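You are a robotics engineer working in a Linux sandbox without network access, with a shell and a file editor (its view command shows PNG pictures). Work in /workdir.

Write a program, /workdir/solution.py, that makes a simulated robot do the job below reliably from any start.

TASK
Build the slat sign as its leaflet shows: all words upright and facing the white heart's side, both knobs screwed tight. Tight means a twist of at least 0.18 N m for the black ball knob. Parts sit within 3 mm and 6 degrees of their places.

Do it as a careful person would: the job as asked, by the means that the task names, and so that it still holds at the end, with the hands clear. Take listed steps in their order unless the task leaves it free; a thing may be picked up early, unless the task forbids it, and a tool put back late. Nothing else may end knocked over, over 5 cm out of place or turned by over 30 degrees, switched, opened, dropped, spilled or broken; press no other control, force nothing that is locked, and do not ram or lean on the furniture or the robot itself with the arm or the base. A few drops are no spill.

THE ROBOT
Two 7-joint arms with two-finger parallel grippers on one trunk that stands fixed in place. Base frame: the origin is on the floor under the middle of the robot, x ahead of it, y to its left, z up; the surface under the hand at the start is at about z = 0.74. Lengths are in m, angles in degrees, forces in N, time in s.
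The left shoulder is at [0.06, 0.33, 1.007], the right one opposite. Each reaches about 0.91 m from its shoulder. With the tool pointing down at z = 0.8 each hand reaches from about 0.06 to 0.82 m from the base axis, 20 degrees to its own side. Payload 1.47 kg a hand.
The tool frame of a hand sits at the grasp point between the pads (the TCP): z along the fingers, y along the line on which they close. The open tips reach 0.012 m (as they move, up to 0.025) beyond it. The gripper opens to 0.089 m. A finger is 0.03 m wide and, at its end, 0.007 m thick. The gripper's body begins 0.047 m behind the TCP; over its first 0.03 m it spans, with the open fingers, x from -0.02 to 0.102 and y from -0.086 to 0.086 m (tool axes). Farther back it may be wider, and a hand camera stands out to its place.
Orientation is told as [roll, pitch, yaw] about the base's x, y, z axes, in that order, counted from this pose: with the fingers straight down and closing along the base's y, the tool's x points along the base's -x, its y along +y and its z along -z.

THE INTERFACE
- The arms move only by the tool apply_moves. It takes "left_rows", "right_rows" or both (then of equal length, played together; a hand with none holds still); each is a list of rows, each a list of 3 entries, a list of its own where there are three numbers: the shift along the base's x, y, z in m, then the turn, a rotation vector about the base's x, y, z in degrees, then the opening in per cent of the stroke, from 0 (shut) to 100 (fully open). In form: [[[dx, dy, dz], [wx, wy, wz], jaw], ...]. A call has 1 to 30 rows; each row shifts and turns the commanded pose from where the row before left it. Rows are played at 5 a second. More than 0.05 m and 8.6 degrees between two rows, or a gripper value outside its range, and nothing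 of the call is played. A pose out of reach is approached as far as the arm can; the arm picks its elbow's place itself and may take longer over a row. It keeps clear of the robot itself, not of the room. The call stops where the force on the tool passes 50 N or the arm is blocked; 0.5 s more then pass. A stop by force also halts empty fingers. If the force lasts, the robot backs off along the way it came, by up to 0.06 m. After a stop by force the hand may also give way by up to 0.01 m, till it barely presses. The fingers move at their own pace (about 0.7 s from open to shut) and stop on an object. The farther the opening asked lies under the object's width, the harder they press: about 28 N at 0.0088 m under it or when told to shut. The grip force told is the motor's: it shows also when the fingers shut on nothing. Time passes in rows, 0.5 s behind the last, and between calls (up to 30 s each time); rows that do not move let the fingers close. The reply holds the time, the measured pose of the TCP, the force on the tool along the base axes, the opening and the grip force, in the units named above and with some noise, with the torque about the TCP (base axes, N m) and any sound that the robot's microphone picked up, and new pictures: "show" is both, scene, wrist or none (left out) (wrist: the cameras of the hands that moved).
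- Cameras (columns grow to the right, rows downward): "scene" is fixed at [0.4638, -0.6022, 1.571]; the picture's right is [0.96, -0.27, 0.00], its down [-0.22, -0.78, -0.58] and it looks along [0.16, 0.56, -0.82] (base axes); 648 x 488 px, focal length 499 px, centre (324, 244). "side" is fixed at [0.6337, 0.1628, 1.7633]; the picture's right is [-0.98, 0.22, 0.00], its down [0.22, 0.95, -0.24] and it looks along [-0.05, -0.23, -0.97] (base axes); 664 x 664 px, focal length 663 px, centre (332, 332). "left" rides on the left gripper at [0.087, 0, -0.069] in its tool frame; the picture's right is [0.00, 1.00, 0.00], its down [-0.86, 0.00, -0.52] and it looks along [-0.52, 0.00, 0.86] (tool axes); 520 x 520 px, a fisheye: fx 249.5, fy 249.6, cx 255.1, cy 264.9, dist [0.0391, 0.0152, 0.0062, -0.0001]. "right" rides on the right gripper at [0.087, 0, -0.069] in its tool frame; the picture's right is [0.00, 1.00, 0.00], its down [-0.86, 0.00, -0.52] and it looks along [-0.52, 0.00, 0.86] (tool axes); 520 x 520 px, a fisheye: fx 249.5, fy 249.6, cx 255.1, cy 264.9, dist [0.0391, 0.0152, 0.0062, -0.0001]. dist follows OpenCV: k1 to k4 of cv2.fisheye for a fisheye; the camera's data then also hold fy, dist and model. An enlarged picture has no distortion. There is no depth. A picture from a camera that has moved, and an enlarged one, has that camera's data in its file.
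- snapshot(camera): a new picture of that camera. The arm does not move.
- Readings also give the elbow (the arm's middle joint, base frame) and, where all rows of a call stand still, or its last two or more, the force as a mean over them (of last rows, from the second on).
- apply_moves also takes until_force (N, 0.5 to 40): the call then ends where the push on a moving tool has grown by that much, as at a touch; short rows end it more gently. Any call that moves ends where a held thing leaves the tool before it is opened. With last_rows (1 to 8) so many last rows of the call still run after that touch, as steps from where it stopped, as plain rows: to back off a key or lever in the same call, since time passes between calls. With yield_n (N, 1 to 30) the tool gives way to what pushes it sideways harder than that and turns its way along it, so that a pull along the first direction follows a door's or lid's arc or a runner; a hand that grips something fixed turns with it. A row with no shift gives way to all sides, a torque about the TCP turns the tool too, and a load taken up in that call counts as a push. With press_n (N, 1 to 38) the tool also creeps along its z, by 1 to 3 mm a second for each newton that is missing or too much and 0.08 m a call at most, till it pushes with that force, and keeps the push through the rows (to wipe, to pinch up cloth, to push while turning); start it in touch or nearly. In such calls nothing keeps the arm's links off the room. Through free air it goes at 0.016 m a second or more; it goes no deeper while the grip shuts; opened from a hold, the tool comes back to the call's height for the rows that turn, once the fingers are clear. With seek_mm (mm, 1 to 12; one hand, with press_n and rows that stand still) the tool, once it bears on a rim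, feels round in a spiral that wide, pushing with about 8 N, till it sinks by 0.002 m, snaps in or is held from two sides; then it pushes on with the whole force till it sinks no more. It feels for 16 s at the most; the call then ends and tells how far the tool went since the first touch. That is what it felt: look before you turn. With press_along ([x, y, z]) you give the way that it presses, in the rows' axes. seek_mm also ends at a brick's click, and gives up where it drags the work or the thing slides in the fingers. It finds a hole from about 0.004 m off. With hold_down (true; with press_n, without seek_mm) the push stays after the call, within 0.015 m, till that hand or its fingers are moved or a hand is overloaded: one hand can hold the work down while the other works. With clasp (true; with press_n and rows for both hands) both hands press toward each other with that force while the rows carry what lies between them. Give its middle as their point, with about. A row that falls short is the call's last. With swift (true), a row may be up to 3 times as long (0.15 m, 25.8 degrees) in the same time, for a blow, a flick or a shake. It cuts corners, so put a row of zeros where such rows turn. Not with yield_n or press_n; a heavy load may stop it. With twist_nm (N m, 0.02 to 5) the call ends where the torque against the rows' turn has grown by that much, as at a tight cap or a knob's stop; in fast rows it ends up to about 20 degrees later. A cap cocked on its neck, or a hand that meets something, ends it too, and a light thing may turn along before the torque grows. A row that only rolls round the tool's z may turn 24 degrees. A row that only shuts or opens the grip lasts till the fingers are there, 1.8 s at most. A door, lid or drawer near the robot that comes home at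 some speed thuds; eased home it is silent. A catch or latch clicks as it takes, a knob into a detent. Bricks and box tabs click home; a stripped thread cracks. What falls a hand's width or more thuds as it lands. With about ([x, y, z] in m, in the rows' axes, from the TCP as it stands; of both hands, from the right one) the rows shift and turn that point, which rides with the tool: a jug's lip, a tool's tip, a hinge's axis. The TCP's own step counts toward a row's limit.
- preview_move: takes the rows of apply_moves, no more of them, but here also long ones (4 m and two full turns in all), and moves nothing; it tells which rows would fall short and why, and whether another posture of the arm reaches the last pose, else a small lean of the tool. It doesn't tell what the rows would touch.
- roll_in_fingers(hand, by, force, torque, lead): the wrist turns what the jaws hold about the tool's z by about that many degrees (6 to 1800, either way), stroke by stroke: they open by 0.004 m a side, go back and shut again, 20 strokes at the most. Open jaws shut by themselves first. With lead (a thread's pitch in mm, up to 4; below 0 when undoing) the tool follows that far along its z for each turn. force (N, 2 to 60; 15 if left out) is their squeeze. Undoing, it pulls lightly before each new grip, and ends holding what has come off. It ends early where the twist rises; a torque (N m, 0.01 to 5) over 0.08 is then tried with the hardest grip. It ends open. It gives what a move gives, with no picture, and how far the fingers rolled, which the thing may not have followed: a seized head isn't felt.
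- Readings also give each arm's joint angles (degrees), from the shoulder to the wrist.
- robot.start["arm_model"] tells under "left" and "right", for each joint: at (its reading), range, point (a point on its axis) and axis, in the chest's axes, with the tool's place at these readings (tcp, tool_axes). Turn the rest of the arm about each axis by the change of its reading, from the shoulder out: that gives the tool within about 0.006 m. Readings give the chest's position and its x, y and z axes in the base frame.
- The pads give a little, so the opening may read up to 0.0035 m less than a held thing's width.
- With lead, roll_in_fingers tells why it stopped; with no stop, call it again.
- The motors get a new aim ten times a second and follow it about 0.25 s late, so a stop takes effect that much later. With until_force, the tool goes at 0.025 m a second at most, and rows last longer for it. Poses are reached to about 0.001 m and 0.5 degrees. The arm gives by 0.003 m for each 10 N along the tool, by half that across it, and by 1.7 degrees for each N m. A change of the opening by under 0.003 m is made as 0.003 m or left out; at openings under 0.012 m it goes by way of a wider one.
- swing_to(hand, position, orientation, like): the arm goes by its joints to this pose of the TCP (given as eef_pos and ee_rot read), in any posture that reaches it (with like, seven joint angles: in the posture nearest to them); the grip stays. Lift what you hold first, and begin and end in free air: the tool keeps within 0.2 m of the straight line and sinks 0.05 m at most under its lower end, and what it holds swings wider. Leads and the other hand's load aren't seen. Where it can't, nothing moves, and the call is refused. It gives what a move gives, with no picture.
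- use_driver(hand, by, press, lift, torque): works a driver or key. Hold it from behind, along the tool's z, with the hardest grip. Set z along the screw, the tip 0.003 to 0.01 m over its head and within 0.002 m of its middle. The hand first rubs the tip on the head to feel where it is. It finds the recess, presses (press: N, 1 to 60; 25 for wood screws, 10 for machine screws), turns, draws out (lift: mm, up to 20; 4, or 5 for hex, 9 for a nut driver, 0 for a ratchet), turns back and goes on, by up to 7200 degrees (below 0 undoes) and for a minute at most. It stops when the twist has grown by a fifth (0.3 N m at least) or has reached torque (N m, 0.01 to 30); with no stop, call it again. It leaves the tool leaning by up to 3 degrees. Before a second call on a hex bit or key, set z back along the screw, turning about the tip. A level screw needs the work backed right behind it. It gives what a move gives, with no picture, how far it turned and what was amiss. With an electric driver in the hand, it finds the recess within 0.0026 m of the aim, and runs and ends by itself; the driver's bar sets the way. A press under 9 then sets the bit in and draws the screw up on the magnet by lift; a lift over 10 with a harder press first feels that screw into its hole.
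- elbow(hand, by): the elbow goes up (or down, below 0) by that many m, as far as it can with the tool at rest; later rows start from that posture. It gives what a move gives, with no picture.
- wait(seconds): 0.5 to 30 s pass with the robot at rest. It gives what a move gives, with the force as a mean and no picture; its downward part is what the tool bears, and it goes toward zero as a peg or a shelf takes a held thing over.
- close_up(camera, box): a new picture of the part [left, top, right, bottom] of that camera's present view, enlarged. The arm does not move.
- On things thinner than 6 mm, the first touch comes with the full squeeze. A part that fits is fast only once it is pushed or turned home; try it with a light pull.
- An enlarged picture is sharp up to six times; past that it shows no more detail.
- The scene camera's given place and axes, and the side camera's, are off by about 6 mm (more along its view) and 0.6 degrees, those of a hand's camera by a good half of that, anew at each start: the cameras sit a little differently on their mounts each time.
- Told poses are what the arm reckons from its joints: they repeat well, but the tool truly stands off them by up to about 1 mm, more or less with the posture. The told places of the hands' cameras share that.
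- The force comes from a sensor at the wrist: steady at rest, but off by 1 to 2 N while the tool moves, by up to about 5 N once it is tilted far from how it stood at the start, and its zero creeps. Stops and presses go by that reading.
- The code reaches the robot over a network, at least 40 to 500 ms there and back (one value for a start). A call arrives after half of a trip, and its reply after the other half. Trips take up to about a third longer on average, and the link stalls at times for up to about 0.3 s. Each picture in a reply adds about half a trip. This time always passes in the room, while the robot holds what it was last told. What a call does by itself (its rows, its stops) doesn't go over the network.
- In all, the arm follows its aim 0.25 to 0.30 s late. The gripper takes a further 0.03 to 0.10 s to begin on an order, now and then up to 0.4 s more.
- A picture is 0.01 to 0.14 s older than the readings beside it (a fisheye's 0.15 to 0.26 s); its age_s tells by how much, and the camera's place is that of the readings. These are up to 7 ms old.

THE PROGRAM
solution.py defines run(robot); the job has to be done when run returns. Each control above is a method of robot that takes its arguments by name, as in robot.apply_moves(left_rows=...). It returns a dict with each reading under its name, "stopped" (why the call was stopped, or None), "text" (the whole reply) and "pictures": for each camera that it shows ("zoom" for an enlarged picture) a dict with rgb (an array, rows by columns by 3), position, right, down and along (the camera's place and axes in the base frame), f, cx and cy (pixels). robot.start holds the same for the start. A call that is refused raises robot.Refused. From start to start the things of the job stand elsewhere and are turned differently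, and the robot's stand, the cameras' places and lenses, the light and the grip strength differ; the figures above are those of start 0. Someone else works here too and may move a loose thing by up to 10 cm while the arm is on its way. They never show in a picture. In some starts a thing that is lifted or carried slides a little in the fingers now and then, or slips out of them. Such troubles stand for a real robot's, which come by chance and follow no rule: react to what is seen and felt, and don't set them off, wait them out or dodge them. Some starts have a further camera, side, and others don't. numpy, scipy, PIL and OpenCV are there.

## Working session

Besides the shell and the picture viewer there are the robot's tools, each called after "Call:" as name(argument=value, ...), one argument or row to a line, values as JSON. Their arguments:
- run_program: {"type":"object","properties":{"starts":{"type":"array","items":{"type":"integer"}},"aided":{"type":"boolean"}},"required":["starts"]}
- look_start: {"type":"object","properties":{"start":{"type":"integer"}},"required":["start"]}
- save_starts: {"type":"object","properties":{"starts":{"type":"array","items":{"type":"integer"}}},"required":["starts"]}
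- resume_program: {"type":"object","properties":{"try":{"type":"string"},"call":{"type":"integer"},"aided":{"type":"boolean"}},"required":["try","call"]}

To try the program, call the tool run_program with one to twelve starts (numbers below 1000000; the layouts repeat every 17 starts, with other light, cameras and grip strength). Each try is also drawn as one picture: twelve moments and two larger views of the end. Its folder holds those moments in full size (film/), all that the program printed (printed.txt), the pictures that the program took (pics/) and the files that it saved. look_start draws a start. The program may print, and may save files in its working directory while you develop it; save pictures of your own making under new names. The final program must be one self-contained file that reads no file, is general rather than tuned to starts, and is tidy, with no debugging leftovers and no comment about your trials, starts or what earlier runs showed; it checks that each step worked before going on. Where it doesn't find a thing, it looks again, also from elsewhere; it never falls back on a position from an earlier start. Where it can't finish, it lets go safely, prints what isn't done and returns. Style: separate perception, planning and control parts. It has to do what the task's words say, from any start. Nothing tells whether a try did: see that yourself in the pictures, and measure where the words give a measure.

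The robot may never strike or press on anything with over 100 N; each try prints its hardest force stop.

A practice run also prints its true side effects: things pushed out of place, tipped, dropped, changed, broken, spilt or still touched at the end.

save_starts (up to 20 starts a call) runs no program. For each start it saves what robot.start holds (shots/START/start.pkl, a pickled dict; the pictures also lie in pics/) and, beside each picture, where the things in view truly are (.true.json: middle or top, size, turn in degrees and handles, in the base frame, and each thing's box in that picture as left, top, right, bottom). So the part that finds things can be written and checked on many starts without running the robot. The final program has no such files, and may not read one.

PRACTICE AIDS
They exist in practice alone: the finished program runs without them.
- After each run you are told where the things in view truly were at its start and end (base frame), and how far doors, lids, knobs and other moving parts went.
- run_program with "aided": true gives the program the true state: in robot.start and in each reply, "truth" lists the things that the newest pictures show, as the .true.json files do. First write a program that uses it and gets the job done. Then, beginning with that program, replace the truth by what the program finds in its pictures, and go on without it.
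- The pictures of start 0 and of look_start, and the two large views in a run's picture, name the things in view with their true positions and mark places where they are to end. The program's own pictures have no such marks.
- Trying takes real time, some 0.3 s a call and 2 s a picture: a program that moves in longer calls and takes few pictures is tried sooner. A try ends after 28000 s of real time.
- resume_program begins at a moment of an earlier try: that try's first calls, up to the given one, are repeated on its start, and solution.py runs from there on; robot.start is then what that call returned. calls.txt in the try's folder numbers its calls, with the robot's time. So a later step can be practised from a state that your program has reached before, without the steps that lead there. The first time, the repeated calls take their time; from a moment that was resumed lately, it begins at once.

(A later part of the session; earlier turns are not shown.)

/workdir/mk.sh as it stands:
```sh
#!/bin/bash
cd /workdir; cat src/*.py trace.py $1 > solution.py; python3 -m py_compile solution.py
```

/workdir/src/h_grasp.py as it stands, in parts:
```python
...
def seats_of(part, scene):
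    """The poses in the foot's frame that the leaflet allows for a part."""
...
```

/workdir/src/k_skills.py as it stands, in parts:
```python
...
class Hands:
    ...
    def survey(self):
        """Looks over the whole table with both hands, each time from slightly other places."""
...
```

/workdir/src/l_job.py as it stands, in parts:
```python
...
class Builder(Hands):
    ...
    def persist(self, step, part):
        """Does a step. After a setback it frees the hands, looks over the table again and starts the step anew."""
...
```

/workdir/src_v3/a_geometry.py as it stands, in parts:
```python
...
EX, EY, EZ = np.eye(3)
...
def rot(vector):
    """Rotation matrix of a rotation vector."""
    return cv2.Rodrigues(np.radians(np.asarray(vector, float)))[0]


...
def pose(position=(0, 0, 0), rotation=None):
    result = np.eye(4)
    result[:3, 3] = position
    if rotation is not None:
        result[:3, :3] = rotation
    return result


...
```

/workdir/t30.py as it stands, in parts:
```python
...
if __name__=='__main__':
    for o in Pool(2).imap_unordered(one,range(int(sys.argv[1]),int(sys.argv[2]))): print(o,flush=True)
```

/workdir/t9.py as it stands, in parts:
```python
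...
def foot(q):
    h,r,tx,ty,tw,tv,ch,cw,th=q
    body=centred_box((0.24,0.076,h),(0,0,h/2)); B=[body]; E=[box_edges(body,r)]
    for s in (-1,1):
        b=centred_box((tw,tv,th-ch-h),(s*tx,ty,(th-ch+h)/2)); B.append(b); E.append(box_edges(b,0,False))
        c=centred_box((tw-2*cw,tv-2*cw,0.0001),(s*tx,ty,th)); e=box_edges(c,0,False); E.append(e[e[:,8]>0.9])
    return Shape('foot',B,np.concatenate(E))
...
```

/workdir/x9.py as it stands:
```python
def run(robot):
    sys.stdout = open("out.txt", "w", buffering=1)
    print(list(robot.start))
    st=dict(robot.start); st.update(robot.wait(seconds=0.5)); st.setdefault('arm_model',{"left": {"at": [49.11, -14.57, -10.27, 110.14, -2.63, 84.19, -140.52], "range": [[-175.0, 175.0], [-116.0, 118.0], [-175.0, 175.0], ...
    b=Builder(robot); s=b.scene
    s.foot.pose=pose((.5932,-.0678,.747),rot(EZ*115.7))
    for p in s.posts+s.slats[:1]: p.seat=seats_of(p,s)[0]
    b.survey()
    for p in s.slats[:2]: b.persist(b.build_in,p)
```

```bash
cd /workdir && sed -i 's/range(int(sys.argv\[1\]),int(sys.argv\[2\]))/eval(sys.argv[1])/' t30.py && time python3 t30.py '[8,16,20,32,48,56]'; grep -v '^   #' runs/021_start105/out.txt | grep -v 'home' | cut -c1-170 | tail -90
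```

```text
== 16 (13) via(black slat,10s) via(black slat,2s) via(first knob,1s) 
== 8 (8) via(first knob,1s) via(second knob,75s) via(second knob,9s) via(second knob,1s) 
== 32 (8) via(second knob CLEAR,1s) via(first knob,1s) via(second knob,13s) via(second knob,1s) 
== 48 (3) brown:0.6 
  NONE green slat [0.38 0.13 0.75] T102 1s via(second knob,0s) 
== 20 (8) via(green slat,2s) via(first knob,1s) via(second knob,87s) via(second knob,17s) via(second knob,2s) 
== 56 (8) green:1.5 via(first knob,1s) via(second knob,58s) via(second knob,8s) via(second knob,1s) 
  refit #160 second post [621.1  52.9 846.3] y-99.3 T0.4 ch 1.8mm 0.5deg o0.93 d0.79 f0.89 
  refit #163 brown slat [494.5 358.9 764.9] y-82.7 T0.0 ch 0.6mm 0.3deg o0.95 d0.82 f1.00 
      grip 21.7
   shows [74.0, 141.0, 194.0]
      evidence [0.54 0.75 0.75] 0.79
  held #172 brown slat [527.5 -27.9 999.5] y-98.8 T0.1 ch 1.3mm 0.0deg o0.81 d0.75 f1.00 
      in hand [-0.6 -0.4 -1.1][-0.  0.  0.]
      evidence [0.77 0.78 0.78] 0.78
  held #175 brown slat [606.9 -41.  941.6] y-98.7 T0.1 ch 0.1mm 0.1deg o0.78 d0.77 f1.00 
      in hand [-0.  -0.1  0. ][0.  0.  0.1]
   tap sunk 15.0
  refit #187 foot [606.9 -40.7 769.6] y-99.0 T0.0 ch 0.3mm 0.0deg o0.95 d0.87 f0.94 
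  refit #187 first post [ 592.5 -134.5  847.1] y80.7 T0.1 ch 0.9mm 0.3deg o0.98 d0.87 f0.94 
  refit #187 second post [621.4  52.9 847. ] y-99.2 T0.2 ch 1.0mm 0.3deg o0.93 d0.83 f0.90 
  seat #187 brown slat [606.9 -40.7 786.4] y-99.0 T0.3 ch 0.3mm 0.3deg o0.90 d0.74 f0.95 
   seated brown slat -0.3 0.3 0.82
word matches [0.02 0.32 0.03 0.82]
== green slat t 345.4 real 589
word matches [0.34 0.   0.92 0.  ]
  exam #193 green slat [316.7 107.4 746.8] y107.1 T101.5 ch 0.8mm 179.4deg o0.90 d0.68 f0.91 
   via green slat left [1. 0. 0.] [0.43 0.06]
  refit #196 green slat [317.6 105.7 746.8] y107.0 T101.5 ch 1.8mm 0.1deg o0.74 d0.67 f0.89 
      grip 20.6
Setback: the left hand didn't get there: stopped in row 9 (left hand): the held thing left the tool; the commanded pose is now the measured one.
  found #239 foot [607.2 -40.8 769.5] y-99.1 T0.0 ch 0.4mm 0.1deg o0.88 d0.75 f0.87 
  found #239 rail [ 400.2 -159.9  755.6] y92.0 T1.4 ch 0.0mm 1.4deg o0.97 d0.80 f0.96 
  found #239 green slat [526.7  70.7 765.8] y-169.4 T84.4 ch 0.0mm 0.0deg o0.89 d0.76 f0.91 
  found #239 white slat [409.8 275.5 765.5] y-89.9 T0.1 ch 0.0mm 0.1deg o0.96 d0.84 f0.96 
  found #239 black slat [629.1 329.1 763.6] y-70.2 T1.2 ch 0.0mm 1.2deg o0.97 d0.74 f0.81 
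  found #239 first knob [ 569.2 -301.9  762.5] y0.0 T0.0 ch 0.0mm 0.0deg o0.99 d0.80 f1.00 
  found #239 second knob [ 508.1 -328.6  754.1] y0.0 T0.0 ch 0.0mm 0.0deg o0.98 d0.74 f1.00 
== green slat t 453.2 real 729
word matches [0.   0.93 0.   0.33]
  exam #246 green slat [526.6  70.8 765.7] y10.6 T93.1 ch 0.2mm 179.9deg o0.96 d0.89 f0.93 
   via green slat right [-1.  0.  0.] [0.43 0.06]
  refit #250 green slat [527.6  70.4 765.7] y10.6 T93.1 ch 1.1mm 0.0deg o0.92 d0.92 f0.91 
      grip 20.7
      evidence [0.77 0.86 0.89] 0.89
  held #258 green slat [430.5  60.6 875.1] y-94.8 T90.1 ch 0.8mm 0.7deg o0.84 d0.89 f0.90 
      in hand [-0.5 -0.4 -0.5][-0.1 -0.2 -0.7]
  exam #269 green slat [425.5  75.  851.7] y-118.6 T91.3 ch 22.8mm 5.9deg o0.33 d0.22 f0.17 
Setback: the green slat isn't where it was.
  found #301 foot [607.3 -40.9 769.4] y-99.1 T0.0 ch 0.1mm 0.0deg o0.97 d0.88 f0.89 
  found #301 rail [ 400.5 -159.9  755.2] y92.0 T3.7 ch 0.0mm 3.7deg o0.99 d0.79 f0.96 
  found #301 green slat [436.4 157.8 751.8] y-93.8 T91.7 ch 0.0mm 1.7deg o0.93 d0.78 f0.91 
  found #301 white slat [407.7 275.5 765.8] y90.0 T12.1 ch 0.0mm 12.1deg o0.88 d0.79 f0.98 
  found #301 black slat [629.  328.9 764.4] y-70.4 T1.4 ch 0.0mm 1.4deg o0.95 d0.73 f0.83 
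  found #301 first knob [ 569.4 -302.1  762.7] y0.0 T0.0 ch 0.0mm 0.0deg o0.97 d0.77 f1.00 
  found #301 second knob [ 508.3 -328.8  753.8] y0.0 T0.0 ch 0.0mm 0.0deg o0.96 d0.70 f0.99 
== green slat t 594.3 real 889
word matches [0.92 0.   0.33 0.  ]
  exam #308 green slat [436.3 157.5 753.1] y-93.8 T90.0 ch 1.3mm 180.0deg o0.95 d0.92 f0.93 
   via green slat right [1. 0. 0.] [0.43 0.06]
  refit #312 green slat [436.6 158.5 753.1] y-93.8 T90.0 ch 1.1mm 0.0deg o0.93 d0.93 f0.91 
      grip 21.1
Setback: the right hand didn't get there: stopped in row 6 (right hand): the held thing left the tool; the commanded pose is now the measured one.
  found #353 foot [607.3 -40.9 769.4] y-99.1 T0.0 ch 0.1mm 0.0deg o0.97 d0.85 f0.90 
  found #353 rail [ 400.2 -160.   755.2] y92.0 T0.6 ch 0.0mm 0.6deg o0.98 d0.81 f0.97 
  found #353 green slat [426.  158.3 759.8] y76.9 T51.3 ch 0.0mm 0.0deg o0.92 d0.72 f0.90 
  found #353 white slat [407.6 275.5 765.1] y-89.9 T12.2 ch 0.0mm 12.2deg o0.95 d0.86 f0.99 
  found #353 black slat [628.9 329.5 764.1] y-70.3 T1.8 ch 0.0mm 1.8deg o0.98 d0.75 f0.85 
  found #353 first knob [ 569.2 -302.   762.7] y0.0 T0.0 ch 0.0mm 0.0deg o0.99 d0.79 f1.00 
  found #353 second knob [ 508.3 -328.6  753.7] y0.0 T0.0 ch 0.0mm 0.0deg o0.96 d0.74 f1.00 
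== green slat t 709.3 real 1005
word matches [0.   0.92 0.   0.33]
  exam #360 green slat [424.5 158.2 758.6] y-103.0 T112.8 ch 1.9mm 179.1deg o0.77 d0.75 f0.89 
Setback: no hand can take the green slat.
  found #392 foot [607.5 -40.9 769.4] y-99.1 T0.0 ch 0.2mm 0.0deg o0.96 d0.85 f0.90 
  found #392 rail [ 400.4 -159.8  755.6] y92.0 T1.5 ch 0.0mm 1.5deg o0.96 d0.80 f0.97 
  found #392 green slat [424.7 158.  757.6] y77.1 T111.7 ch 0.0mm 0.0deg o0.84 d0.66 f0.90 
  found #392 white slat [407.6 275.1 765.3] y-90.0 T11.8 ch 0.0mm 11.8deg o0.95 d0.85 f0.96 
  found #392 black slat [629.2 329.1 763.5] y-70.1 T1.3 ch 0.0mm 1.3deg o0.97 d0.75 f0.81 
  found #392 first knob [ 569.3 -301.8  762.5] y0.0 T0.0 ch 0.0mm 0.0deg o0.99 d0.81 f1.00 
  found #392 second knob [ 508.2 -328.6  754.1] y0.0 T0.0 ch 0.0mm 0.0deg o0.98 d0.75 f1.00 
== green slat t 791.0 real 1096
word matches [0.34 0.   0.93 0.  ]
  exam #399 green slat [424.5 158.2 758.4] y-102.9 T112.6 ch 0.9mm 179.9deg o0.90 d0.78 f0.89 
Setback: no hand can take the green slat.
  found #431 foot [607.3 -40.8 769.4] y-99.1 T0.0 ch 0.2mm 0.0deg o0.97 d0.87 f0.89 
  found #431 rail [ 400.4 -159.8  755.2] y92.0 T2.1 ch 0.0mm 2.1deg o0.95 d0.77 f0.96 
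  found #431 green slat [424.9 158.3 757.1] y77.1 T113.4 ch 0.0mm 0.0deg o0.80 d0.68 f0.91 
  found #431 white slat [407.7 275.6 765.8] y-89.9 T12.1 ch 0.0mm 12.1deg o0.89 d0.81 f0.92 
  found #431 black slat [629.  328.8 764.6] y-70.4 T1.3 ch 0.0mm 1.3deg o0.95 d0.74 f0.83 
  found #431 first knob [ 569.4 -301.9  762.8] y0.0 T0.0 ch 0.0mm 0.0deg o0.97 d0.78 f1.00 
  found #431 second knob [ 508.4 -328.7  753.7] y0.0 T0.0 ch 0.0mm 0.0deg o0.97 d0.71 f0.99 
== green slat t 872.8 real 1185
word matches [0.33 0.   0.93 0.  ]
  exam #438 green slat [424.4 158.2 757.9] y-103.0 T112.4 ch 0.9mm 179.7deg o0.98 d0.83 f0.89 
Setback: no hand can take the green slat.
The sign isn't finished. Not in place: green slat, white slat, black slat, rail, first knob, second knob.
real	2m55.809s
user	4m56.733s
sys	0m0.163s
```

```bash
cd /workdir && tail -3 t30.py && grep -n -E '^ *(43[0-9]|44[0-9])' runs/021_start105/calls.txt | cut -c1-160; ls runs/021_start105 runs/021_start105/film; cat vf.py
```

```text
    return out
if __name__=='__main__':
    for o in Pool(2).imap_unordered(one,eval(sys.argv[1])): print(o,flush=True)
430:430 873.0 s snapshot
431:431 873.3 s snapshot
432:432 897.6 s swing_to
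433:433 899.5 s swing_to
434:434 901.0 s apply_moves
435:435 901.2 s close_up
436:436 903.7 s swing_to
437:437 905.2 s apply_moves
438:438 905.4 s close_up
439:439 909.9 s swing_to
runs/021_start105:
calls.txt
film
film.png
fits.pkl
out.txt
pics
printed.txt
solution.py
views.pkl

runs/021_start105/film:
00_0s.png
01_25s.png
02_95s.png
03_121s.png
04_155s.png
05_222s.png
06_279s.png
07_397s.png
08_503s.png
09_621s.png
10_860s.png
11_910s.png
from dev import *
# usage: vf.py run n1,n2,... [size]: shows the views just before the fits at call numbers, with the fits drawn
d=sys.argv[1]; ns=list(map(int,sys.argv[2].split(','))); size=int(sys.argv[3]) if len(sys.argv)>3 else 520
F=list(stream(f'runs/{d}/fits.pkl')); allv=[p['n'] for p in stream(f'runs/{d}/views.pkl')]; fn=sorted({f[0] for f in F}); ims=[]
for n in ns:
    prev=max([m for m in fn if m<n]+[0]); V=loadviews(d,[k for k in allv if prev<k<=n][-4:])
    for v in V.values():
        im=None
        for f in F:
            if f[0]==n: im=draw(v,shape_of(f[2]),f[4],sc=size/v.rgb.shape[0],im=im)
        ims.append(lab(im,v.n))
save('v/a.png',mont(ims,min(len(ims),1560//size)))
```

```bash
cd /workdir && python3 - <<'E'
s=open('x9.py').read()
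i=s.index('    b=Builder(robot)')
open('xhead.py','w').write(s[:i])
open('x11.py','w').write(s[:i]+'''    b=Builder(robot); s=b.scene
    s.foot.pose=pose((.607,-.041,.747),rot(EZ*-99))
    for p in s.posts+s.slats[:1]: p.seat=seats_of(p,s)[0]
    b.survey()
    for p in s.slats[1:3]: b.persist(b.build_in,p)
''')
E
./mk.sh x11.py && echo ok
```

```text
ok
```

Call:
resume_program(
  try="021_start105",
  call=438,
)

```text
start 105: the program ran to its end; ended at 1320 s after 187 calls; force stops 0; side effects: none; picture: runs/022_start105/film.png
truly, at the start (base frame, m): sign foot middle [0.627, -0.061, 0.771], turned -99.0 degrees; grooved post middle [0.667, -0.261, 0.826], turned -175.0 degrees; grooved post middle [0.678, -0.214, 0.826], turned 178.0 degrees; brown slat middle [0.495, 0.359, 0.765], turned -83.0 degrees; green slat middle [0.317, 0.107, 0.747], turned 107.0 degrees; white slat middle [0.41, 0.275, 0.765], turned -90.0 degrees; black slat middle [0.629, 0.329, 0.765], turned 110.0 degrees; top rail middle [0.4, -0.16, 0.756], turned -88.0 degrees; black ball knob middle [0.508, -0.329, 0.755], turned 162.0 degrees; black ball knob middle [0.569, -0.302, 0.764], turned 96.0 degrees; blue project board middle [0.515, 0.03, 0.749], turned -90.0 degrees
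truly, at the end (base frame, m): sign foot middle [0.607, -0.041, 0.771], turned -99.0 degrees; grooved post middle [0.592, -0.135, 0.848], turned 81.0 degrees; grooved post middle [0.622, 0.053, 0.848], turned -101.0 degrees; brown slat middle [0.607, -0.041, 0.787], turned -99.0 degrees; green slat middle [0.607, -0.041, 0.819], turned -99.0 degrees; white slat middle [0.607, -0.041, 0.851], turned -99.0 degrees; black slat middle [0.629, 0.329, 0.765], turned 110.0 degrees; top rail middle [0.4, -0.16, 0.756], turned -88.0 degrees; black ball knob middle [0.508, -0.329, 0.755], turned 162.0 degrees; black ball knob middle [0.569, -0.302, 0.764], turned 96.0 degrees; blue project board middle [0.515, 0.03, 0.749], turned -90.0 degrees; slat sign leaflet middle [0.815, 0.03, 0.873], turned -90.0 degrees
```

```bash
cd /workdir && grep -v '^   #' runs/022_start105/out.txt | grep -v 'home' | cut -c1-170 | head -70; echo; grep -n 'roll_' runs/021_start107/out.txt | cut -c1-420 | head -50
```

```text
['stopped', 'text', 'time', 'left_eef_pos', 'left_ee_rot', 'left_wrist_force', 'left_moment', 'left_grip_width', 'left_grip_force', 'left_joint angles', 'left_elbow', 'ri
calibration [ -2.8   1.2  -0.9  -0.4   0.3 748.9] 3591 0.4
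calibration [  0.    2.9   1.3  -0.    0.2 749. ] 3484 0.37
  found #38 foot [607.4 -40.8 769.5] y-99.1 T0.0 ch 1.6mm 0.1deg o0.97 d0.86 f0.90 
  found #38 rail [ 400.2 -159.8  755.3] y92.0 T0.7 ch 0.0mm 0.7deg o0.98 d0.82 f0.97 
  found #38 green slat [426.  158.4 759.9] y76.9 T51.3 ch 0.0mm 0.0deg o0.91 d0.72 f0.90 
  found #38 white slat [407.6 275.6 765.2] y-90.0 T12.3 ch 0.0mm 12.3deg o0.96 d0.86 f0.94 
  found #38 black slat [629.  329.7 764.3] y-70.2 T1.7 ch 0.0mm 1.7deg o0.98 d0.74 f0.85 
  found #38 first knob [ 569.3 -301.9  762.8] y0.0 T0.0 ch 0.0mm 0.0deg o0.99 d0.81 f1.00 
  found #38 second knob [ 508.3 -328.7  754. ] y0.0 T0.0 ch 0.0mm 0.0deg o0.97 d0.74 f1.00 
== green slat t 953.5 real 808
word matches [0.   0.93 0.   0.34]
  exam #45 green slat [424.6 158.  758.7] y-102.9 T112.6 ch 1.9mm 179.1deg o0.97 d0.78 f0.89 
   via green slat left [-0.  -0.9 -0.4] [0.43 0.06]
  refit #48 green slat [424.5 157.4 758.7] y-103.0 T112.6 ch 0.6mm 0.1deg o0.95 d0.87 f0.90 
      grip 21.4
      evidence [0.63 0.77 0.87] 0.87
  held #56 green slat [431.5  60.2 799.7] y150.4 T112.6 ch 0.6mm 0.6deg o0.93 d0.87 f0.90 
      in hand [-0.5  0.2  0.3][ 0.   0.2 -0.5]
word matches [0.   0.34 0.   0.91]
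  exam #67 green slat [431.9  63.  753.3] y150.1 T90.0 ch 5.7mm 22.4deg o0.91 d0.80 f0.93 
   via green slat left [1. 0. 0.] [0.43 0.06]
  refit #70 green slat [431.2  62.8 753.3] y150.0 T90.0 ch 0.7mm 0.1deg o0.96 d0.78 f0.91 
      grip 20.9
      evidence [0.63 0.83 0.86] 0.87
  held #78 green slat [432.2  61.5 872.8] y-147.2 T90.0 ch 2.1mm 0.5deg o0.81 d0.86 f0.88 
      in hand [-1.3  1.6  0.4][ 0.  -0.  -0.5]
word matches [0.05 0.33 0.03 0.87]
  exam #89 green slat [429.1  59.3 834.1] y42.1 T90.0 ch 2.7mm 1.7deg o0.98 d0.85 f0.96 
   via green slat left [0. 0. 1.] [0.43 0.06]
  refit #92 green slat [428.7  59.4 834.1] y41.3 T90.0 ch 0.4mm 0.8deg o0.94 d0.78 f1.00 
      grip 21.1
      evidence [0.41 0.66 0.66] 0.83
  held #100 green slat [434.4  58.5 795.3] y150.1 T0.2 ch 10.5mm 0.3deg o0.79 d0.83 f1.00 
      in hand [-4.   0.1 -9.7][0.2 0.  0.2]
word matches [0.02 0.33 0.01 0.92]
  exam #111 green slat [427.7  62.8 764.9] y150.2 T0.0 ch 9.5mm 0.2deg o0.97 d0.80 f0.96 
  refit #118 foot [606.9 -40.9 770.4] y-99.1 T0.0 ch 1.1mm 0.0deg o0.96 d0.88 f0.94 
  refit #118 first post [621.9  52.8 847.5] y-101.4 T0.1 ch 0.9mm 2.3deg o0.98 d0.86 f0.90 
  refit #118 second post [ 592.5 -134.9  847.7] y80.7 T0.3 ch 1.2mm 0.3deg o0.97 d0.87 f0.99 
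  refit #121 green slat [427.   63.2 764.9] y149.9 T0.0 ch 0.8mm 0.2deg o0.96 d0.94 f1.00 
      grip 20.9
   shows [73.0, 134.0, 187.0]
      evidence [0.6  0.79 0.79] 0.79
  held #130 green slat [528.1 -28.1 997.8] y-99.0 T0.1 ch 3.5mm 0.2deg o0.86 d0.79 f1.00 
      in hand [-0.2  0.2 -3.5][-0.   0.  -0.2]
      evidence [0.53 0.82 0.82] 0.9
  held #133 green slat [606.8 -40.7 946.6] y-98.9 T0.1 ch 4.1mm 0.1deg o0.93 d0.90 f1.00 
      in hand [-0.4  0.2  4. ][ 0.  -0.   0.1]
   tap sunk 14.6
  refit #146 foot [606.7 -40.8 770.3] y-99.1 T0.0 ch 0.2mm 0.0deg o0.97 d0.87 f0.91 
  refit #146 first post [621.9  52.8 847.6] y-101.4 T0.1 ch 0.8mm 2.4deg o0.96 d0.87 f0.92 
  refit #146 second post [ 592.4 -134.7  847.7] y81.3 T0.4 ch 1.3mm 0.5deg o0.98 d0.90 f0.98 
  seat #146 green slat [606.7 -40.8 819.7] y-99.1 T0.0 ch 0.4mm 0.0deg o0.97 d0.90 f0.93 
   seated green slat 0.4 0.0 0.93
word matches [0.01 0.35 0.05 0.93]
== white slat t 1239.6 real 1144
word matches [0.06 0.28 0.05 0.82]
  exam #153 white slat [407.6 275.4 764.9] y-89.9 T11.2 ch 0.4mm 11.2deg o0.97 d0.91 f0.93 
  refit #159 foot [607.  -40.9 769.9] y-99.0 T0.0 ch 0.5mm 0.1deg o0.95 d0.88 f0.89 
  refit #159 first post [621.5  53.1 846.8] y-101.6 T0.2 ch 1.3mm 2.6deg o0.95 d0.80 f0.93 
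  refit #159 second post [ 592.5 -134.5  847.2] y81.0 T0.3 ch 1.0mm 0.3deg o0.98 d0.84 f0.96 
  refit #162 white slat [407.1 275.3 764.9] y-89.9 T11.2 ch 0.5mm 0.1deg o0.96 d0.89 f1.00 
      grip 21.0
   shows [81.0, 165.0, 130.0]
      evidence [0.81 0.84 0.84] 0.84
  held #171 white slat [ 527.6  -28.8 1002. ] y-98.5 T0.1 ch 0.8mm 0.2deg o0.92 d0.84 f0.83 
      in hand [ 0.  -0.4  0.7][0.  0.  0.2]
      evidence [0.75 0.8  0.8 ] 0.82
  held #174 white slat [606.1 -41.1 941.8] y-98.5 T0.1 ch 0.2mm 0.0deg o0.85 d0.75 f0.82 

507:   #416 t742 roll_ r {'by': 40, 'force': 20, 'torque': 0.15, 'lead': 1.0} [ 533.3 -157.6  954. ] [-0.2, 0.1, -169.3] F[-0.1, 0.8, 0.2] M0.01 w42.0  fingers rolled: 40.0 strokes: 1
509:   #418 t793 roll_ r {'by': 720, 'force': 20, 'torque': 0.15, 'lead': 1.0} [ 534.8 -156.9  951.8] [0.7, -0.3, -169.4] F[-0.1, 0.6, -0.2] M0.02 w42.0  fingers rolled: 720.0 strokes: 6
511:   #420 t843 roll_ r {'by': 720, 'force': 20, 'torque': 0.15, 'lead': 1.0} [ 534.3 -157.7  949.9] [-0.5, 0.5, -169.9] F[-0.4, 0.7, -0.3] M0.01 w42.8  fingers rolled: 720.0 strokes: 6
513:   #422 t901 roll_ r {'by': 720, 'force': 20, 'torque': 0.15, 'lead': 1.0} [ 534.9 -157.3  948.3] [0.2, 0.5, -150.1] F[-0.5, 0.6, -0.4] M0.01 w42.0 STOP the twist at the wrist rose to the torque asked for fingers rolled: 683.0 strokes: 7
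515:   #424 t909 roll_ r {'by': 30, 'force': 60, 'torque': 0.25, 'lead': 1.0} [ 535.  -156.9  948.3] [0.1, -0.2, -179.8] F[-0.5, 0.8, -0.6] M0.02 w42.0  fingers rolled: 30.0 strokes: 1
517:   #426 t917 roll_ r {'by': 30, 'force': 60, 'torque': 0.25, 'lead': 1.0} [ 534.2 -156.3  948. ] [0.1, 0.3, 150.0] F[-0.5, 0.5, -0.1] M0.02 w42.0  fingers rolled: 30.0 strokes: 1
519:   #428 t924 roll_ r {'by': 30, 'force': 60, 'torque': 0.25, 'lead': 1.0} [ 535.1 -156.4  948.3] [0.1, -0.2, 120.4] F[-0.4, 0.6, -0.6] M0.01 w42.0  fingers rolled: 30.0 strokes: 1
521:   #430 t931 roll_ r {'by': 30, 'force': 60, 'torque': 0.25, 'lead': 1.0} [ 535.3 -157.   948. ] [0.1, -0.1, 89.9] F[-0.6, 0.5, -0.3] M0.01 w41.6  fingers rolled: 30.0 strokes: 1
523:   #432 t938 roll_ r {'by': 30, 'force': 60, 'torque': 0.25, 'lead': 1.0} [ 534.6 -156.1  947.8] [-0.2, -0.3, 60.0] F[-0.4, 0.7, -0.5] M0.0 w42.0  fingers rolled: 30.0 strokes: 1
525:   #434 t953 roll_ r {'by': 30, 'force': 60, 'torque': 0.25, 'lead': 1.0} [ 534.6 -156.4  947.8] [0.0, 0.3, 84.9] F[-0.3, 0.6, -0.5] M0.01 w41.6  fingers rolled: 30.0 strokes: 1
527:   #436 t961 roll_ r {'by': 30, 'force': 60, 'torque': 0.25, 'lead': 1.0} [ 534.4 -156.5  947.8] [-0.1, 0.0, 54.9] F[-0.4, 0.9, -0.4] M0.0 w42.0  fingers rolled: 30.0 strokes: 1
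529:   #438 t976 roll_ r {'by': 30, 'force': 60, 'torque': 0.25, 'lead': 1.0} [ 536.1 -156.5  948.3] [-0.1, 0.1, 79.7] F[-0.2, 0.9, -0.5] M0.01 w42.0  fingers rolled: 30.0 strokes: 1
531:   #440 t991 roll_ r {'by': 30, 'force': 60, 'torque': 0.21, 'lead': 1.0} [ 534.4 -156.7  948.2] [0.1, 0.3, 44.7] F[0.0, 0.5, -0.6] M0.01 w42.0  fingers rolled: 30.0 strokes: 2
533:   #442 t1014 roll_ r {'by': 30, 'force': 60, 'torque': 0.21, 'lead': 1.0} [ 534.4 -156.5  948.4] [0.1, 0.1, 82.7] F[0.1, 0.7, -0.6] M0.01 w42.0 STOP the twist at the wrist rose to the torque asked for fingers rolled: 17.0 strokes: 2
535:   #444 t1030 roll_ r {'by': 30, 'force': 60, 'torque': 0.21, 'lead': 1.0} [ 534.  -157.   948.2] [0.1, 0.2, 44.3] F[-0.1, 0.7, -0.4] M0.01 w41.6  fingers rolled: 30.0 strokes: 2
537:   #446 t1052 roll_ r {'by': 30, 'force': 60, 'torque': 0.21, 'lead': 1.0} [ 534.8 -156.1  948.6] [0.1, 0.0, 84.5] F[-0.1, 0.8, -0.5] M0.02 w42.0 STOP the twist at the wrist rose to the torque asked for fingers rolled: 17.0 strokes: 2
539:   #448 t1068 roll_ r {'by': 30, 'force': 60, 'torque': 0.21, 'lead': 1.0} [ 534.8 -156.6  948.5] [0.1, 0.1, 44.7] F[-0.2, 0.9, -0.7] M0.01 w42.0  fingers rolled: 30.0 strokes: 2
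541:   #450 t1092 roll_ r {'by': 30, 'force': 60, 'torque': 0.21, 'lead': 1.0} [ 535.  -156.5  948.7] [0.2, 0.1, 92.8] F[-0.2, 1.1, -0.9] M0.02 w41.6  fingers rolled: 30.0 strokes: 2
561:   #466 t1125 roll_ r {'by': 40, 'force': 20, 'torque': 0.15, 'lead': 1.0} [ 534.1 -156.8  946.2] [0.0, 0.0, 108.0] F[-0.2, 1.1, -0.4] M0.01 w42.0 STOP the twist at the wrist rose to the torque asked for fingers rolled: 2.0 strokes: 2
563:   #468 t1138 roll_ r {'by': 720, 'force': 20, 'torque': 0.15, 'lead': 1.0} [ 533.9 -157.3  946.1] [0.0, 0.0, 101.4] F[-0.2, 1.1, -0.4] M0.01 w42.0 STOP the twist at the wrist rose to the torque asked for fingers rolled: 2.0 strokes: 2
565:   #470 t1145 roll_ r {'by': 30, 'force': 60, 'torque': 0.25, 'lead': 1.0} [ 534.  -157.   946.1] [0.0, -0.1, 71.7] F[0.0, 1.1, -0.4] M0.02 w42.0  fingers rolled: 30.0 strokes: 1
567:   #472 t1152 roll_ r {'by': 30, 'force': 60, 'torque': 0.25, 'lead': 1.0} [ 534.5 -156.4  946.2] [0.0, -0.1, 41.8] F[-0.2, 1.0, -0.5] M0.01 w41.6  fingers rolled: 30.0 strokes: 1
569:   #474 t1167 roll_ r {'by': 30, 'force': 60, 'torque': 0.25, 'lead': 1.0} [ 533.9 -156.9  946.3] [-0.1, 0.3, 73.0] F[-0.2, 1.3, -0.4] M0.01 w42.0  fingers rolled: 30.0 strokes: 1
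571:   #476 t1174 roll_ r {'by': 30, 'force': 60, 'torque': 0.25, 'lead': 1.0} [ 534.3 -156.7  946.3] [0.1, -0.2, 42.7] F[-0.2, 1.3, -0.4] M0.02 w41.6  fingers rolled: 30.0 strokes: 1
573:   #478 t1197 roll_ r {'by': 30, 'force': 60, 'torque': 0.25, 'lead': 1.0} [ 534.6 -156.1  946.2] [0.0, 0.5, 71.7] F[-0.3, 1.3, -0.5] M0.02 w42.0  fingers rolled: 30.0 strokes: 2
575:   #480 t1212 roll_ r {'by': 30, 'force': 60, 'torque': 0.25, 'lead': 1.0} [ 533.9 -156.2  946. ] [-0.1, 0.1, 86.5] F[-0.3, 1.3, -0.6] M0.01 w41.6  fingers rolled: 30.0 strokes: 1
577:   #482 t1219 roll_ r {'by': 30, 'force': 60, 'torque': 0.25, 'lead': 1.0} [ 533.7 -157.1  946.3] [-0.1, -0.1, 56.6] F[-0.3, 1.5, -0.4] M0.02 w41.6  fingers rolled: 30.0 strokes: 1
579:   #484 t1243 roll_ r {'by': 30, 'force': 60, 'torque': 0.25, 'lead': 1.0} [ 534.4 -156.7  946.2] [0.1, 0.1, 69.2] F[0.0, 1.4, -0.7] M0.02 w42.0  fingers rolled: 30.0 strokes: 2
581:   #486 t1258 roll_ r {'by': 30, 'force': 60, 'torque': 0.21, 'lead': 1.0} [ 534.3 -157.   946.2] [0.2, 0.2, 84.2] F[-0.2, 1.3, -0.7] M0.01 w41.6  fingers rolled: 30.0 strokes: 1
583:   #488 t1272 roll_ r {'by': 30, 'force': 60, 'torque': 0.21, 'lead': 1.0} [ 534.3 -156.4  946.2] [-0.1, -0.3, 78.7] F[-0.1, 1.3, -0.7] M0.01 w42.0 STOP the twist at the wrist rose to the torque asked for fingers rolled: 1.0 strokes: 2
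585:   #490 t1287 roll_ r {'by': 30, 'force': 60, 'torque': 0.21, 'lead': 1.0} [ 534.5 -156.3  946.2] [0.0, 0.1, 47.4] F[0.0, 1.4, -0.7] M0.01 w42.0  fingers rolled: 30.0 strokes: 2
587:   #492 t1309 roll_ r {'by': 30, 'force': 60, 'torque': 0.21, 'lead': 1.0} [ 533.9 -156.6  946.3] [0.0, 0.2, 105.8] F[0.0, 1.5, -0.4] M0.01 w42.0 STOP the twist at the wrist rose to the torque asked for fingers rolled: 2.0 strokes: 2
589:   #494 t1324 roll_ r {'by': 30, 'force': 60, 'torque': 0.21, 'lead': 1.0} [ 533.8 -157.4  946.5] [0.0, 0.3, 81.6] F[0.0, 1.4, -0.5] M0.01 w42.0 STOP the twist at the wrist rose to the torque asked for fingers rolled: 17.0 strokes: 2
591:   #496 t1340 roll_ r {'by': 30, 'force': 60, 'torque': 0.21, 'lead': 1.0} [ 534.  -156.9  946.4] [0.0, -0.1, 47.1] F[0.0, 1.5, -0.6] M0.02 w42.0  fingers rolled: 30.0 strokes: 2
611:   #512 t1372 roll_ r {'by': 40, 'force': 20, 'torque': 0.15, 'lead': 1.0} [ 533.6 -156.4  946.2] [0.0, -0.1, 105.7] F[0.3, 1.7, -0.4] M0.01 w42.0 STOP the twist at the wrist rose to the torque asked for fingers rolled: 1.0 strokes: 2
613:   #514 t1385 roll_ r {'by': 720, 'force': 20, 'torque': 0.15, 'lead': 1.0} [ 533.5 -156.6  946.3] [-0.1, 0.0, 101.1] F[0.2, 1.8, -0.4] M0.01 w42.0 STOP the twist at the wrist rose to the torque asked for fingers rolled: 1.0 strokes: 2
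615:   #516 t1401 roll_ r {'by': 30, 'force': 60, 'torque': 0.25, 'lead': 1.0} [ 533.6 -156.3  946.4] [-0.2, -0.1, 61.9] F[0.3, 1.5, -0.4] M0.02 w41.6  fingers rolled: 30.0 strokes: 2
617:   #518 t1416 roll_ r {'by': 30, 'force': 60, 'torque': 0.25, 'lead': 1.0} [ 533.6 -156.2  946.8] [0.4, 0.2, 76.9] F[0.2, 1.4, -0.8] M0.02 w42.0  fingers rolled: 30.0 strokes: 1
619:   #520 t1424 roll_ r {'by': 30, 'force': 60, 'torque': 0.25, 'lead': 1.0} [ 533.5 -156.7  946.7] [-0.2, -0.1, 47.1] F[0.0, 1.3, -0.6] M0.01 w42.0  fingers rolled: 30.0 strokes: 1
621:   #522 t1448 roll_ r {'by': 30, 'force': 60, 'torque': 0.25, 'lead': 1.0} [ 533.6 -157.3  946.6] [0.2, 0.0, 67.9] F[0.0, 1.5, -0.5] M0.03 w42.0  fingers rolled: 30.0 strokes: 2
623:   #524 t1463 roll_ r {'by': 30, 'force': 60, 'torque': 0.25, 'lead': 1.0} [ 533.3 -156.1  946.5] [0.1, 0.0, 82.8] F[-0.1, 1.6, -0.8] M0.01 w41.6  fingers rolled: 30.0 strokes: 1
625:   #526 t1470 roll_ r {'by': 30, 'force': 60, 'torque': 0.25, 'lead': 1.0} [ 533.8 -156.8  946.6] [0.1, 0.0, 53.1] F[0.0, 1.4, -0.7] M0.02 w41.6  fingers rolled: 30.0 strokes: 1
627:   #528 t1494 roll_ r {'by': 30, 'force': 60, 'torque': 0.25, 'lead': 1.0} [ 533.7 -156.4  946.7] [0.1, -0.2, 65.8] F[-0.3, 1.3, -0.6] M0.03 w42.0  fingers rolled: 30.0 strokes: 2
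629:   #530 t1509 roll_ r {'by': 30, 'force': 60, 'torque': 0.25, 'lead': 1.0} [ 533.7 -156.4  946.8] [0.2, -0.1, 80.7] F[0.1, 1.4, -0.9] M0.02 w41.6  fingers rolled: 30.0 strokes: 1
631:   #532 t1517 roll_ r {'by': 30, 'force': 60, 'torque': 0.21, 'lead': 1.0} [ 534.  -155.8  946.6] [-0.2, -0.4, 50.7] F[-0.2, 1.4, -0.9] M0.02 w42.0  fingers rolled: 30.0 strokes: 1
633:   #534 t1541 roll_ r {'by': 30, 'force': 60, 'torque': 0.21, 'lead': 1.0} [ 533.4 -155.8  946.6] [0.1, 0.1, 80.0] F[0.0, 1.2, -0.9] M0.02 w41.6 STOP the twist at the wrist rose to the torque asked for fingers rolled: 19.0 strokes: 2
635:   #536 t1556 roll_ r {'by': 30, 'force': 60, 'torque': 0.21, 'lead': 1.0} [ 533.8 -155.6  946.6] [-0.1, 0.1, 56.2] F[0.1, 1.2, -0.9] M0.02 w41.6 STOP the twist at the wrist rose to the torque asked for fingers rolled: 16.0 strokes: 2
637:   #538 t1578 roll_ r {'by': 30, 'force': 60, 'torque': 0.21, 'lead': 1.0} [ 533.7 -157.4  946.8] [0.1, 0.2, 101.9] F[0.0, 1.4, -1.0] M0.02 w42.0 STOP the twist at the wrist rose to the torque asked for fingers rolled: 11.0 strokes: 2
639:   #540 t1593 roll_ r {'by': 30, 'force': 60, 'torque': 0.21, 'lead': 1.0} [ 533.8 -156.3  946.6] [-0.1, 0.1, 78.0] F[-0.2, 1.3, -0.8] M0.01 w42.0 STOP the twist at the wrist rose to the torque asked for fingers rolled: 11.0 strokes: 2
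641:   #542 t1608 roll_ r {'by': 30, 'force': 60, 'torque': 0.21, 'lead': 1.0} [ 533.9 -156.4  946.6] [-0.2, 0.2, 38.5] F[0.1, 1.4, -1.0] M0.02 w41.6  fingers rolled: 30.0 strokes: 2
```

```bash
cd /workdir && cat > t33.py <<'E'
import re,sys,glob
for a in sys.argv[1:]:
  for d in sorted(glob.glob(f'/workdir/runs/{a}'),key=lambda s:int(s.split('start')[-1])):
    out='';g=''
    for l in open(d+'/out.txt'):
        if l.startswith('      grip'): g=l.split()[-1]
        m=re.search(r"roll_ \w \{'by': (\d+), 'force': \d+, 'torque': ([\d.]+).*rolled: ([\d.]+) strokes: (\d+)",l)
        if m:
            if m[1]=='40': out+=f'\n  g{g}: '
            if m[1]=='720' and 'STOP' not in l or m[1]=='40' and 'STOP' not in l: out+='. '; continue
            out+=f"{m[2][2:]}{'*' if 'STOP' in l else '-'}{float(m[3]):.0f} "
    print(d.split('/')[-1],'\n'.join(out.split('\n')[:4]))
E
python3 t33.py '017*' '021*'; cat t27.py; python3 t27.py '017*'
```

```text
017_start51 
017_start52 
  g20.9: . . . 15*672 25*18 25*19 25*16 25*6 25-30 25*10 
  g20.6: . . . 15*649 25*17 25*1 25*0 25*1 25*1 
017_start53 
  g28.0: . . . 15*676 25*2 25*1 25*1 25*7 25*2 
  g28.0: . . . 15*651 25*1 25*1 25*1 25*1 25*0 
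017_start54 
  g27.7: . . . 15*672 25*1 25*10 25*1 25*6 25*18 
  g27.7: . . . 15*659 25*17 25*1 25*1 25*1 25*1 
017_start57 
  g27.5: . . . 15*649 25*10 25*6 25*2 25*18 25*16 
  g27.6: . . . 15*659 25*17 25*1 25*17 25*1 25-30 25*1 
017_start59 
  g23.4: . . . 15*676 25*1 25*18 25*16 25*10 25*10 
  g23.0: . . . 15*671 25*1 25*16 25*1 25*1 25*1 
017_start63 
  g28.0: . . . 15*671 25*2 25*1 25*6 25*2 25*1 
  g28.4: . . . 15*669 25*1 25*1 25*1 25*1 25*1 
017_start64 
  g19.5: . . . 15*671 25*1 25-30 25-30 25-30 25-30 25-30 25-30 25*18 21*10 21*10 21*10 
  g19.4: . . . 15*674 25*18 25*0 25*1 25*12 25-30 25*18 
017_start65 
  g24.8: . . . 15*673 25-30 25-30 25-30 25*15 25-30 25*13 25-30 25*15 21*10 21*16 
  g24.8: . . . 15*671 25*17 25*16 25*0 25-30 25-30 25-30 25-30 25-30 21*12 21*1 
017_start68 
  g24.4: . . . 15*675 25*11 25*18 25-30 25*11 25-30 25*11 25-30 25*19 
  g25.2: . . . 15*676 25-30 25*1 25*1 25-30 25*1 25-30 25-30 25*19 21*1 
017_start70 
  g28.0: . . . 15*675 25*1 25*1 25*10 25-30 25*18 25-30 25*16 
  g28.0: . . . 15*674 25*1 25*1 25*17 25*1 25-30 25*1 
017_start82 
  g23.8: . . . 15*680 25-30 25*17 25-30 25-30 25*1 25-30 25-30 25-30 21*1 21*1 21*19 
  g24.1: . . . 15*673 25*1 25-30 25-30 25*1 25*1 25-30 25-30 25*1 21*1 
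021_start102 
  g23.1: . . . 15*675 25*6 25*11 25*2 25*17 25-30 25*11 
  g23.5: . . . 15*675 25*1 25*17 25*1 25*1 25*1 
021_start103 
  g27.4: . . . 15*648 25*10 25*1 25*1 25*17 25*1 
  g27.5: . . . 15*671 25*1 25*1 25*1 25*17 25*1 
021_start104 
  g28.1: . . . 15*674 25*1 25*1 25*16 25*1 25*6 
  g28.0: . . . 15*673 25*1 25*1 25*1 25*16 25*1 
021_start105 
021_start106 
  g28.3: . . . 15*669 25*1 25*1 25*1 25*9 25*10 
  g27.8: . . . 15*673 25*1 25*0 25*0 25*0 25*0 
021_start107 
  g20.7: . . . 15*683 25-30 25-30 25-30 25-30 25-30 25-30 25-30 25-30 21-30 21*17 21-30 21*17 21-30 21-30 
  g20.8: 15*2 15*2 25-30 25-30 25-30 25-30 25-30 25-30 25-30 25-30 21-30 21*1 21-30 21*2 21*17 21-30 
  g20.5: 15*1 15*1 25-30 25-30 25-30 25-30 25-30 25-30 25-30 25-30 21-30 21*19 21*16 21*11 21*11 21-30 
021_start108 
  g27.9: . . . 15*661 25*10 25*2 25*1 25*11 25*1 
  g27.9: . . . 15*660 25*1 25*1 25*10 25*1 25*1 
021_start109 
  g21.4: . . . 15*669 25-30 25-30 25-30 25-30 25*11 25-30 25*6 25-30 21*10 21*16 21*19 
  g22.0: . . . 15*670 25-30 25*1 25-30 25-30 25-30 25-30 25-30 25-30 21*17 21-30 21*1 21*1 21*1 
021_start110 
  g27.9: . . . 15*673 25*1 25*1 25*1 25*1 25*11 
  g28.1: . . . 15*655 25*1 25*1 25*1 25*1 25*1 
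021_start111 
  g27.8: . . . 15*671 25*6 25*1 25*10 25*16 25*18 
  g27.8: . . . 15*674 25*1 25*1 25*1 25*1 25*1 
021_start112 
  g27.8: . . . 15*658 25-30 25-30 25-30 25-30 25-30 25*10 25-30 25-30 21*10 21*6 21*10 21*1 
  g27.7: . . . 15*668 25*1 25*1 25*18 25*1 25*0 
021_start115 
  g27.9: . . . 15*673 25*17 25*18 25*16 25*17 25*17 
  g28.0: . . . 15*676 25*1 25*1 25*17 25*1 25*1 
from dev import *
for d in sorted(glob.glob('runs/'+sys.argv[1])):
    P=[(p['n'],p['truth']) for p in stream(d+'/views.pkl')]; T=dict(P); out=[]
    end=[t for t in P[-1][1] if 'knob' in t['name']]
    for e in [e for e in end if e["centre"][2]>.9]:
        c=np.array(e['centre'])
        n0=[f[0] for f in stream(d+'/fits.pkl') if f[1]=='held' and 'knob' in f[2] and np.linalg.norm(f[4][:2,3]-c[:2])<.02][-1]
        def near(tr,k): return min([t for t in tr if k in t['name']],key=lambda t:np.linalg.norm(np.array(t['centre'])[:2]-c[:2]))['yaw']
        w=lambda a:(a+180)%360-180
        out.append((w(near(T[n0],'knob')-e['yaw']),w(near(T[n0],'post')-near(P[-1][1],'post'))))
    print(d,out)
runs/017_start51 []
runs/017_start52 [(18.0, 2.0), (20.0, 3.0)]
runs/017_start53 [(29.0, 4.0), (22.0, 3.0)]
runs/017_start54 [(22.0, 2.0), (22.0, 2.0)]
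runs/017_start57 [(22.0, 3.0), (22.0, 3.0)]
runs/017_start59 [(26.0, 3.0), (22.0, 4.0)]
runs/017_start63 [(22.0, 3.0), (23.0, 2.0)]
runs/017_start64 [(22.0, 4.0), (24.0, 4.0)]
runs/017_start65 [(22.0, 3.0), (22.0, 4.0)]
runs/017_start68 [(20.0, 3.0), (20.0, 3.0)]
runs/017_start70 [(26.0, 3.0), (23.0, 4.0)]
runs/017_start82 [(21.0, 3.0), (20.0, 3.0)]
```

```bash
cd /workdir && grep -v '^   #' runs/021_start112/out.txt | grep -v 'home' | cut -c1-170 | awk '/== first knob/{f=1} f' | grep -E 'held|in hand|tap|Setb|==|evid' | head -60; for d in runs/021_* runs/017_*; do echo -n "$d: "; grep -A1 'held.*knob' $d/out.txt | grep 'in hand' | sed 's/.*hand //; s/\]\[.*/]/' | tr '\n' ' '; echo; done
```

```text
== first knob t 819.7 real 1063
      evidence [0.3  0.72 0.72] 0.72
  held #429 first knob [460.  -78.7 997.2] y166.8 T0.0 ch 2.0mm 0.0deg o0.81 d0.72 f1.00 
      in hand [-0.3 -0.4 -1.9][0. 0. 0.]
      evidence [0.74 0.73 0.73] 0.74
  held #432 first knob [537.5 -96.7 963.5] y167.1 T0.2 ch 0.0mm 0.0deg o0.84 d0.74 f1.00 
      in hand [ 0. -0.  0.][0. 0. 0.]
   tap sunk -0.9
   tap sunk -1.2
   tap sunk -0.9
   tap sunk 4.0
== second knob t 1281.7 real 1511
      evidence [0.29 0.31 0.31] 0.77
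  held #513 second knob [ 501.4  107.7 1004.2] y167.5 T0.2 ch 5.2mm 0.0deg o0.87 d0.77 f1.00 
      in hand [-0.3 -0.4  5.2][0. 0. 0.]
      evidence [0.75 0.76 0.76] 0.76
  held #516 second knob [578.7  88.8 962.4] y167.6 T0.3 ch 0.0mm 0.0deg o0.87 d0.75 f1.00 
      in hand [-0.  0.  0.][0. 0. 0.]
   tap sunk -1.1
   tap sunk -1.1
   tap sunk -1.0
   tap sunk -1.1
   tap sunk -1.1
   tap sunk -1.3
   tap sunk -0.9
   tap sunk -1.0
   tap sunk -1.0
   tap sunk -0.9
   tap sunk -1.0
   tap sunk -0.9
      evidence [0.77 0.77 0.77] 0.77
  held #562 second knob [500.9 106.7 999. ] y167.2 T0.2 ch 0.1mm 0.0deg o0.87 d0.77 f1.00 
      in hand [ 0.  0. -0.][0. 0. 0.]
      evidence [0.76 0.77 0.77] 0.77
  held #565 second knob [578.7  89.3 962.7] y167.2 T0.1 ch 0.0mm 0.0deg o0.87 d0.76 f1.00 
      in hand [-0.  0.  0.][0. 0. 0.]
   tap sunk 3.8
   tap sunk -1.1
   tap sunk -1.3
   tap sunk -0.9
   tap sunk -1.3
   tap sunk -0.8
   tap sunk -1.1
   tap sunk -1.2
   tap sunk -1.1
   tap sunk -0.9
   tap sunk -1.2
   tap sunk -0.8
Setback: the second knob doesn't go in.
== second knob t 1578.8 real 1836
      evidence [0.67 0.72 0.72] 0.72
  held #672 second knob [505.6 110.1 999.7] y-13.5 T0.3 ch 0.7mm 0.0deg o0.82 d0.72 f1.00 
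      in hand [-0.5 -0.2  0.4][0. 0. 0.]
      evidence [0.76 0.76 0.76] 0.76
  held #675 second knob [583.8  91.1 964.4] y-13.5 T0.3 ch 0.0mm 0.0deg o0.85 d0.76 f1.00 
      in hand [-0.  0.  0.][0. 0. 0.]
   tap sunk -0.3
   tap sunk 5.0
runs/021_start102: [-0.3 -0.7  1.1] [ 0. -0.  0.] [-0.3 -0.6  0.7] [0. 0. 0.] 
runs/021_start103: [ 0.2 -0.6  0.3] [ 0.  0. -0.] [-0.6 -2.7  1.6] [-2.1  0.4  5.9] [0.5 0.2 1.6] [ 0. -0.  0.] 
runs/021_start104: [-0.3 -0.  -0. ] [-0.  0. -0.] [0.3 0.  0.7] [0. 0. 0.] 
runs/021_start105: 
runs/021_start106: [ 0.5 -0.2  0.1] [0. 0. 0.] [ 0.3 -0.3  0.7] [-0.  0. -0.] 
runs/021_start107: [ 0.1 -0.5  1.1] [ 0.3 -0.5 -3.8] [-1.8  0.1 -0.3] [-2.8  0.1 -0.4] [ 0.2 -0.1  1. ] [ 0.2 -0.   2.9] 
runs/021_start108: [-0.5 -0.6  0.7] [ 0.  0. -0.] [-0.1  0.5  0.3] [ 0.3 -0.5  0.7] [ 0.  0. -0.] 
runs/021_start109: [0.1 1.  0.3] [ 0.2 -0.1  0.8] [ 0. -0.  0.] [ 0.2 -0.1  0.4] [ 0. -0.  0.] 
runs/021_start110: [-0.5 -0.3  0.9] [0. 0. 0.] [-0.3 -0.5 -0. ] [-0.3  0.4  0.3] [-0.5 -0.5  1.2] [-0. -0.  0.] 
runs/021_start111: [-0.5 -0.1  1. ] [0. 0. 0.] [-0.5 -0.   0.7] [ 0. -0.  0.] 
runs/021_start112: [-0.3 -0.4 -1.9] [ 0. -0.  0.] [-0.3 -0.4  5.2] [-0.  0.  0.] [ 0.  0. -0.] [-0.  0.  0.] [-0.5 -0.2  0.4] [-0.  0.  0.] 
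runs/021_start115: [-0.3 -0.2  0.9] [-0.  0.  0.] [-0.3 -0.5  0.5] [-0.  0.  0.] 
runs/017_start51: 
runs/017_start52: [ 0.2 -0.2  0.8] [ 0.4 -0.2  1.1] [ 0. -0.  0.] [ 0.5 -0.3  1.2] [-0.  0. -0.] 
runs/017_start53: [-0.3 -0.3  2.7] [-0.  0.  0.] [-0.3 -0.1  0.5] [-0.  0.  0.] 
runs/017_start54: [0.4 0.1 0.5] [ 0. -0.  0.] [-0.1 -0.8  0.5] [ 0. -0.  0.] 
runs/017_start57: [0.4 0.6 1.1] [-0. -0.  0.] [0.1 0.3 0.2] [ 0.4 -0.6 -0.7] [-0.  0.  0.] 
runs/017_start59: [ 0.5 -0.8 -1.6] [-0.   0.4 -0. ] [-0.4  0.1  0.5] [-0. -0.  0.] [0.7 0.7 0.6] [-0. -0.  0.] 
runs/017_start63: [0.2 0.8 1.2] [-0.  0.  0.] [0.2 0.4 0.7] [-0.  0.  0.] 
runs/017_start64: [ 0.3 -0.5  1. ] [-0.  -0.1 -0. ] [-0.6 -0.7  1.5] [ 0. -0. -0.] 
runs/017_start65: [-0.2 -0.4  1.9] [ 0.  -0.   2.3] [0.4 0.5 1.1] [ 0.  0. -0.] 
runs/017_start68: [-0.1 -0.4  0.4] [-0. -0.  0.] [ 0.3 -0.4  0.3] [0. 0. 0.] 
runs/017_start70: [-0.7  0.   0.9] [-0. -0. -0.] [-0.4 -0.6  3.5] [-0. -0.  0.] 
runs/017_start82: [0.4 0.3 0.8] [0. 0. 0.] [ 0.4 -0.1  0.6] [0. 0. 0.] 
```

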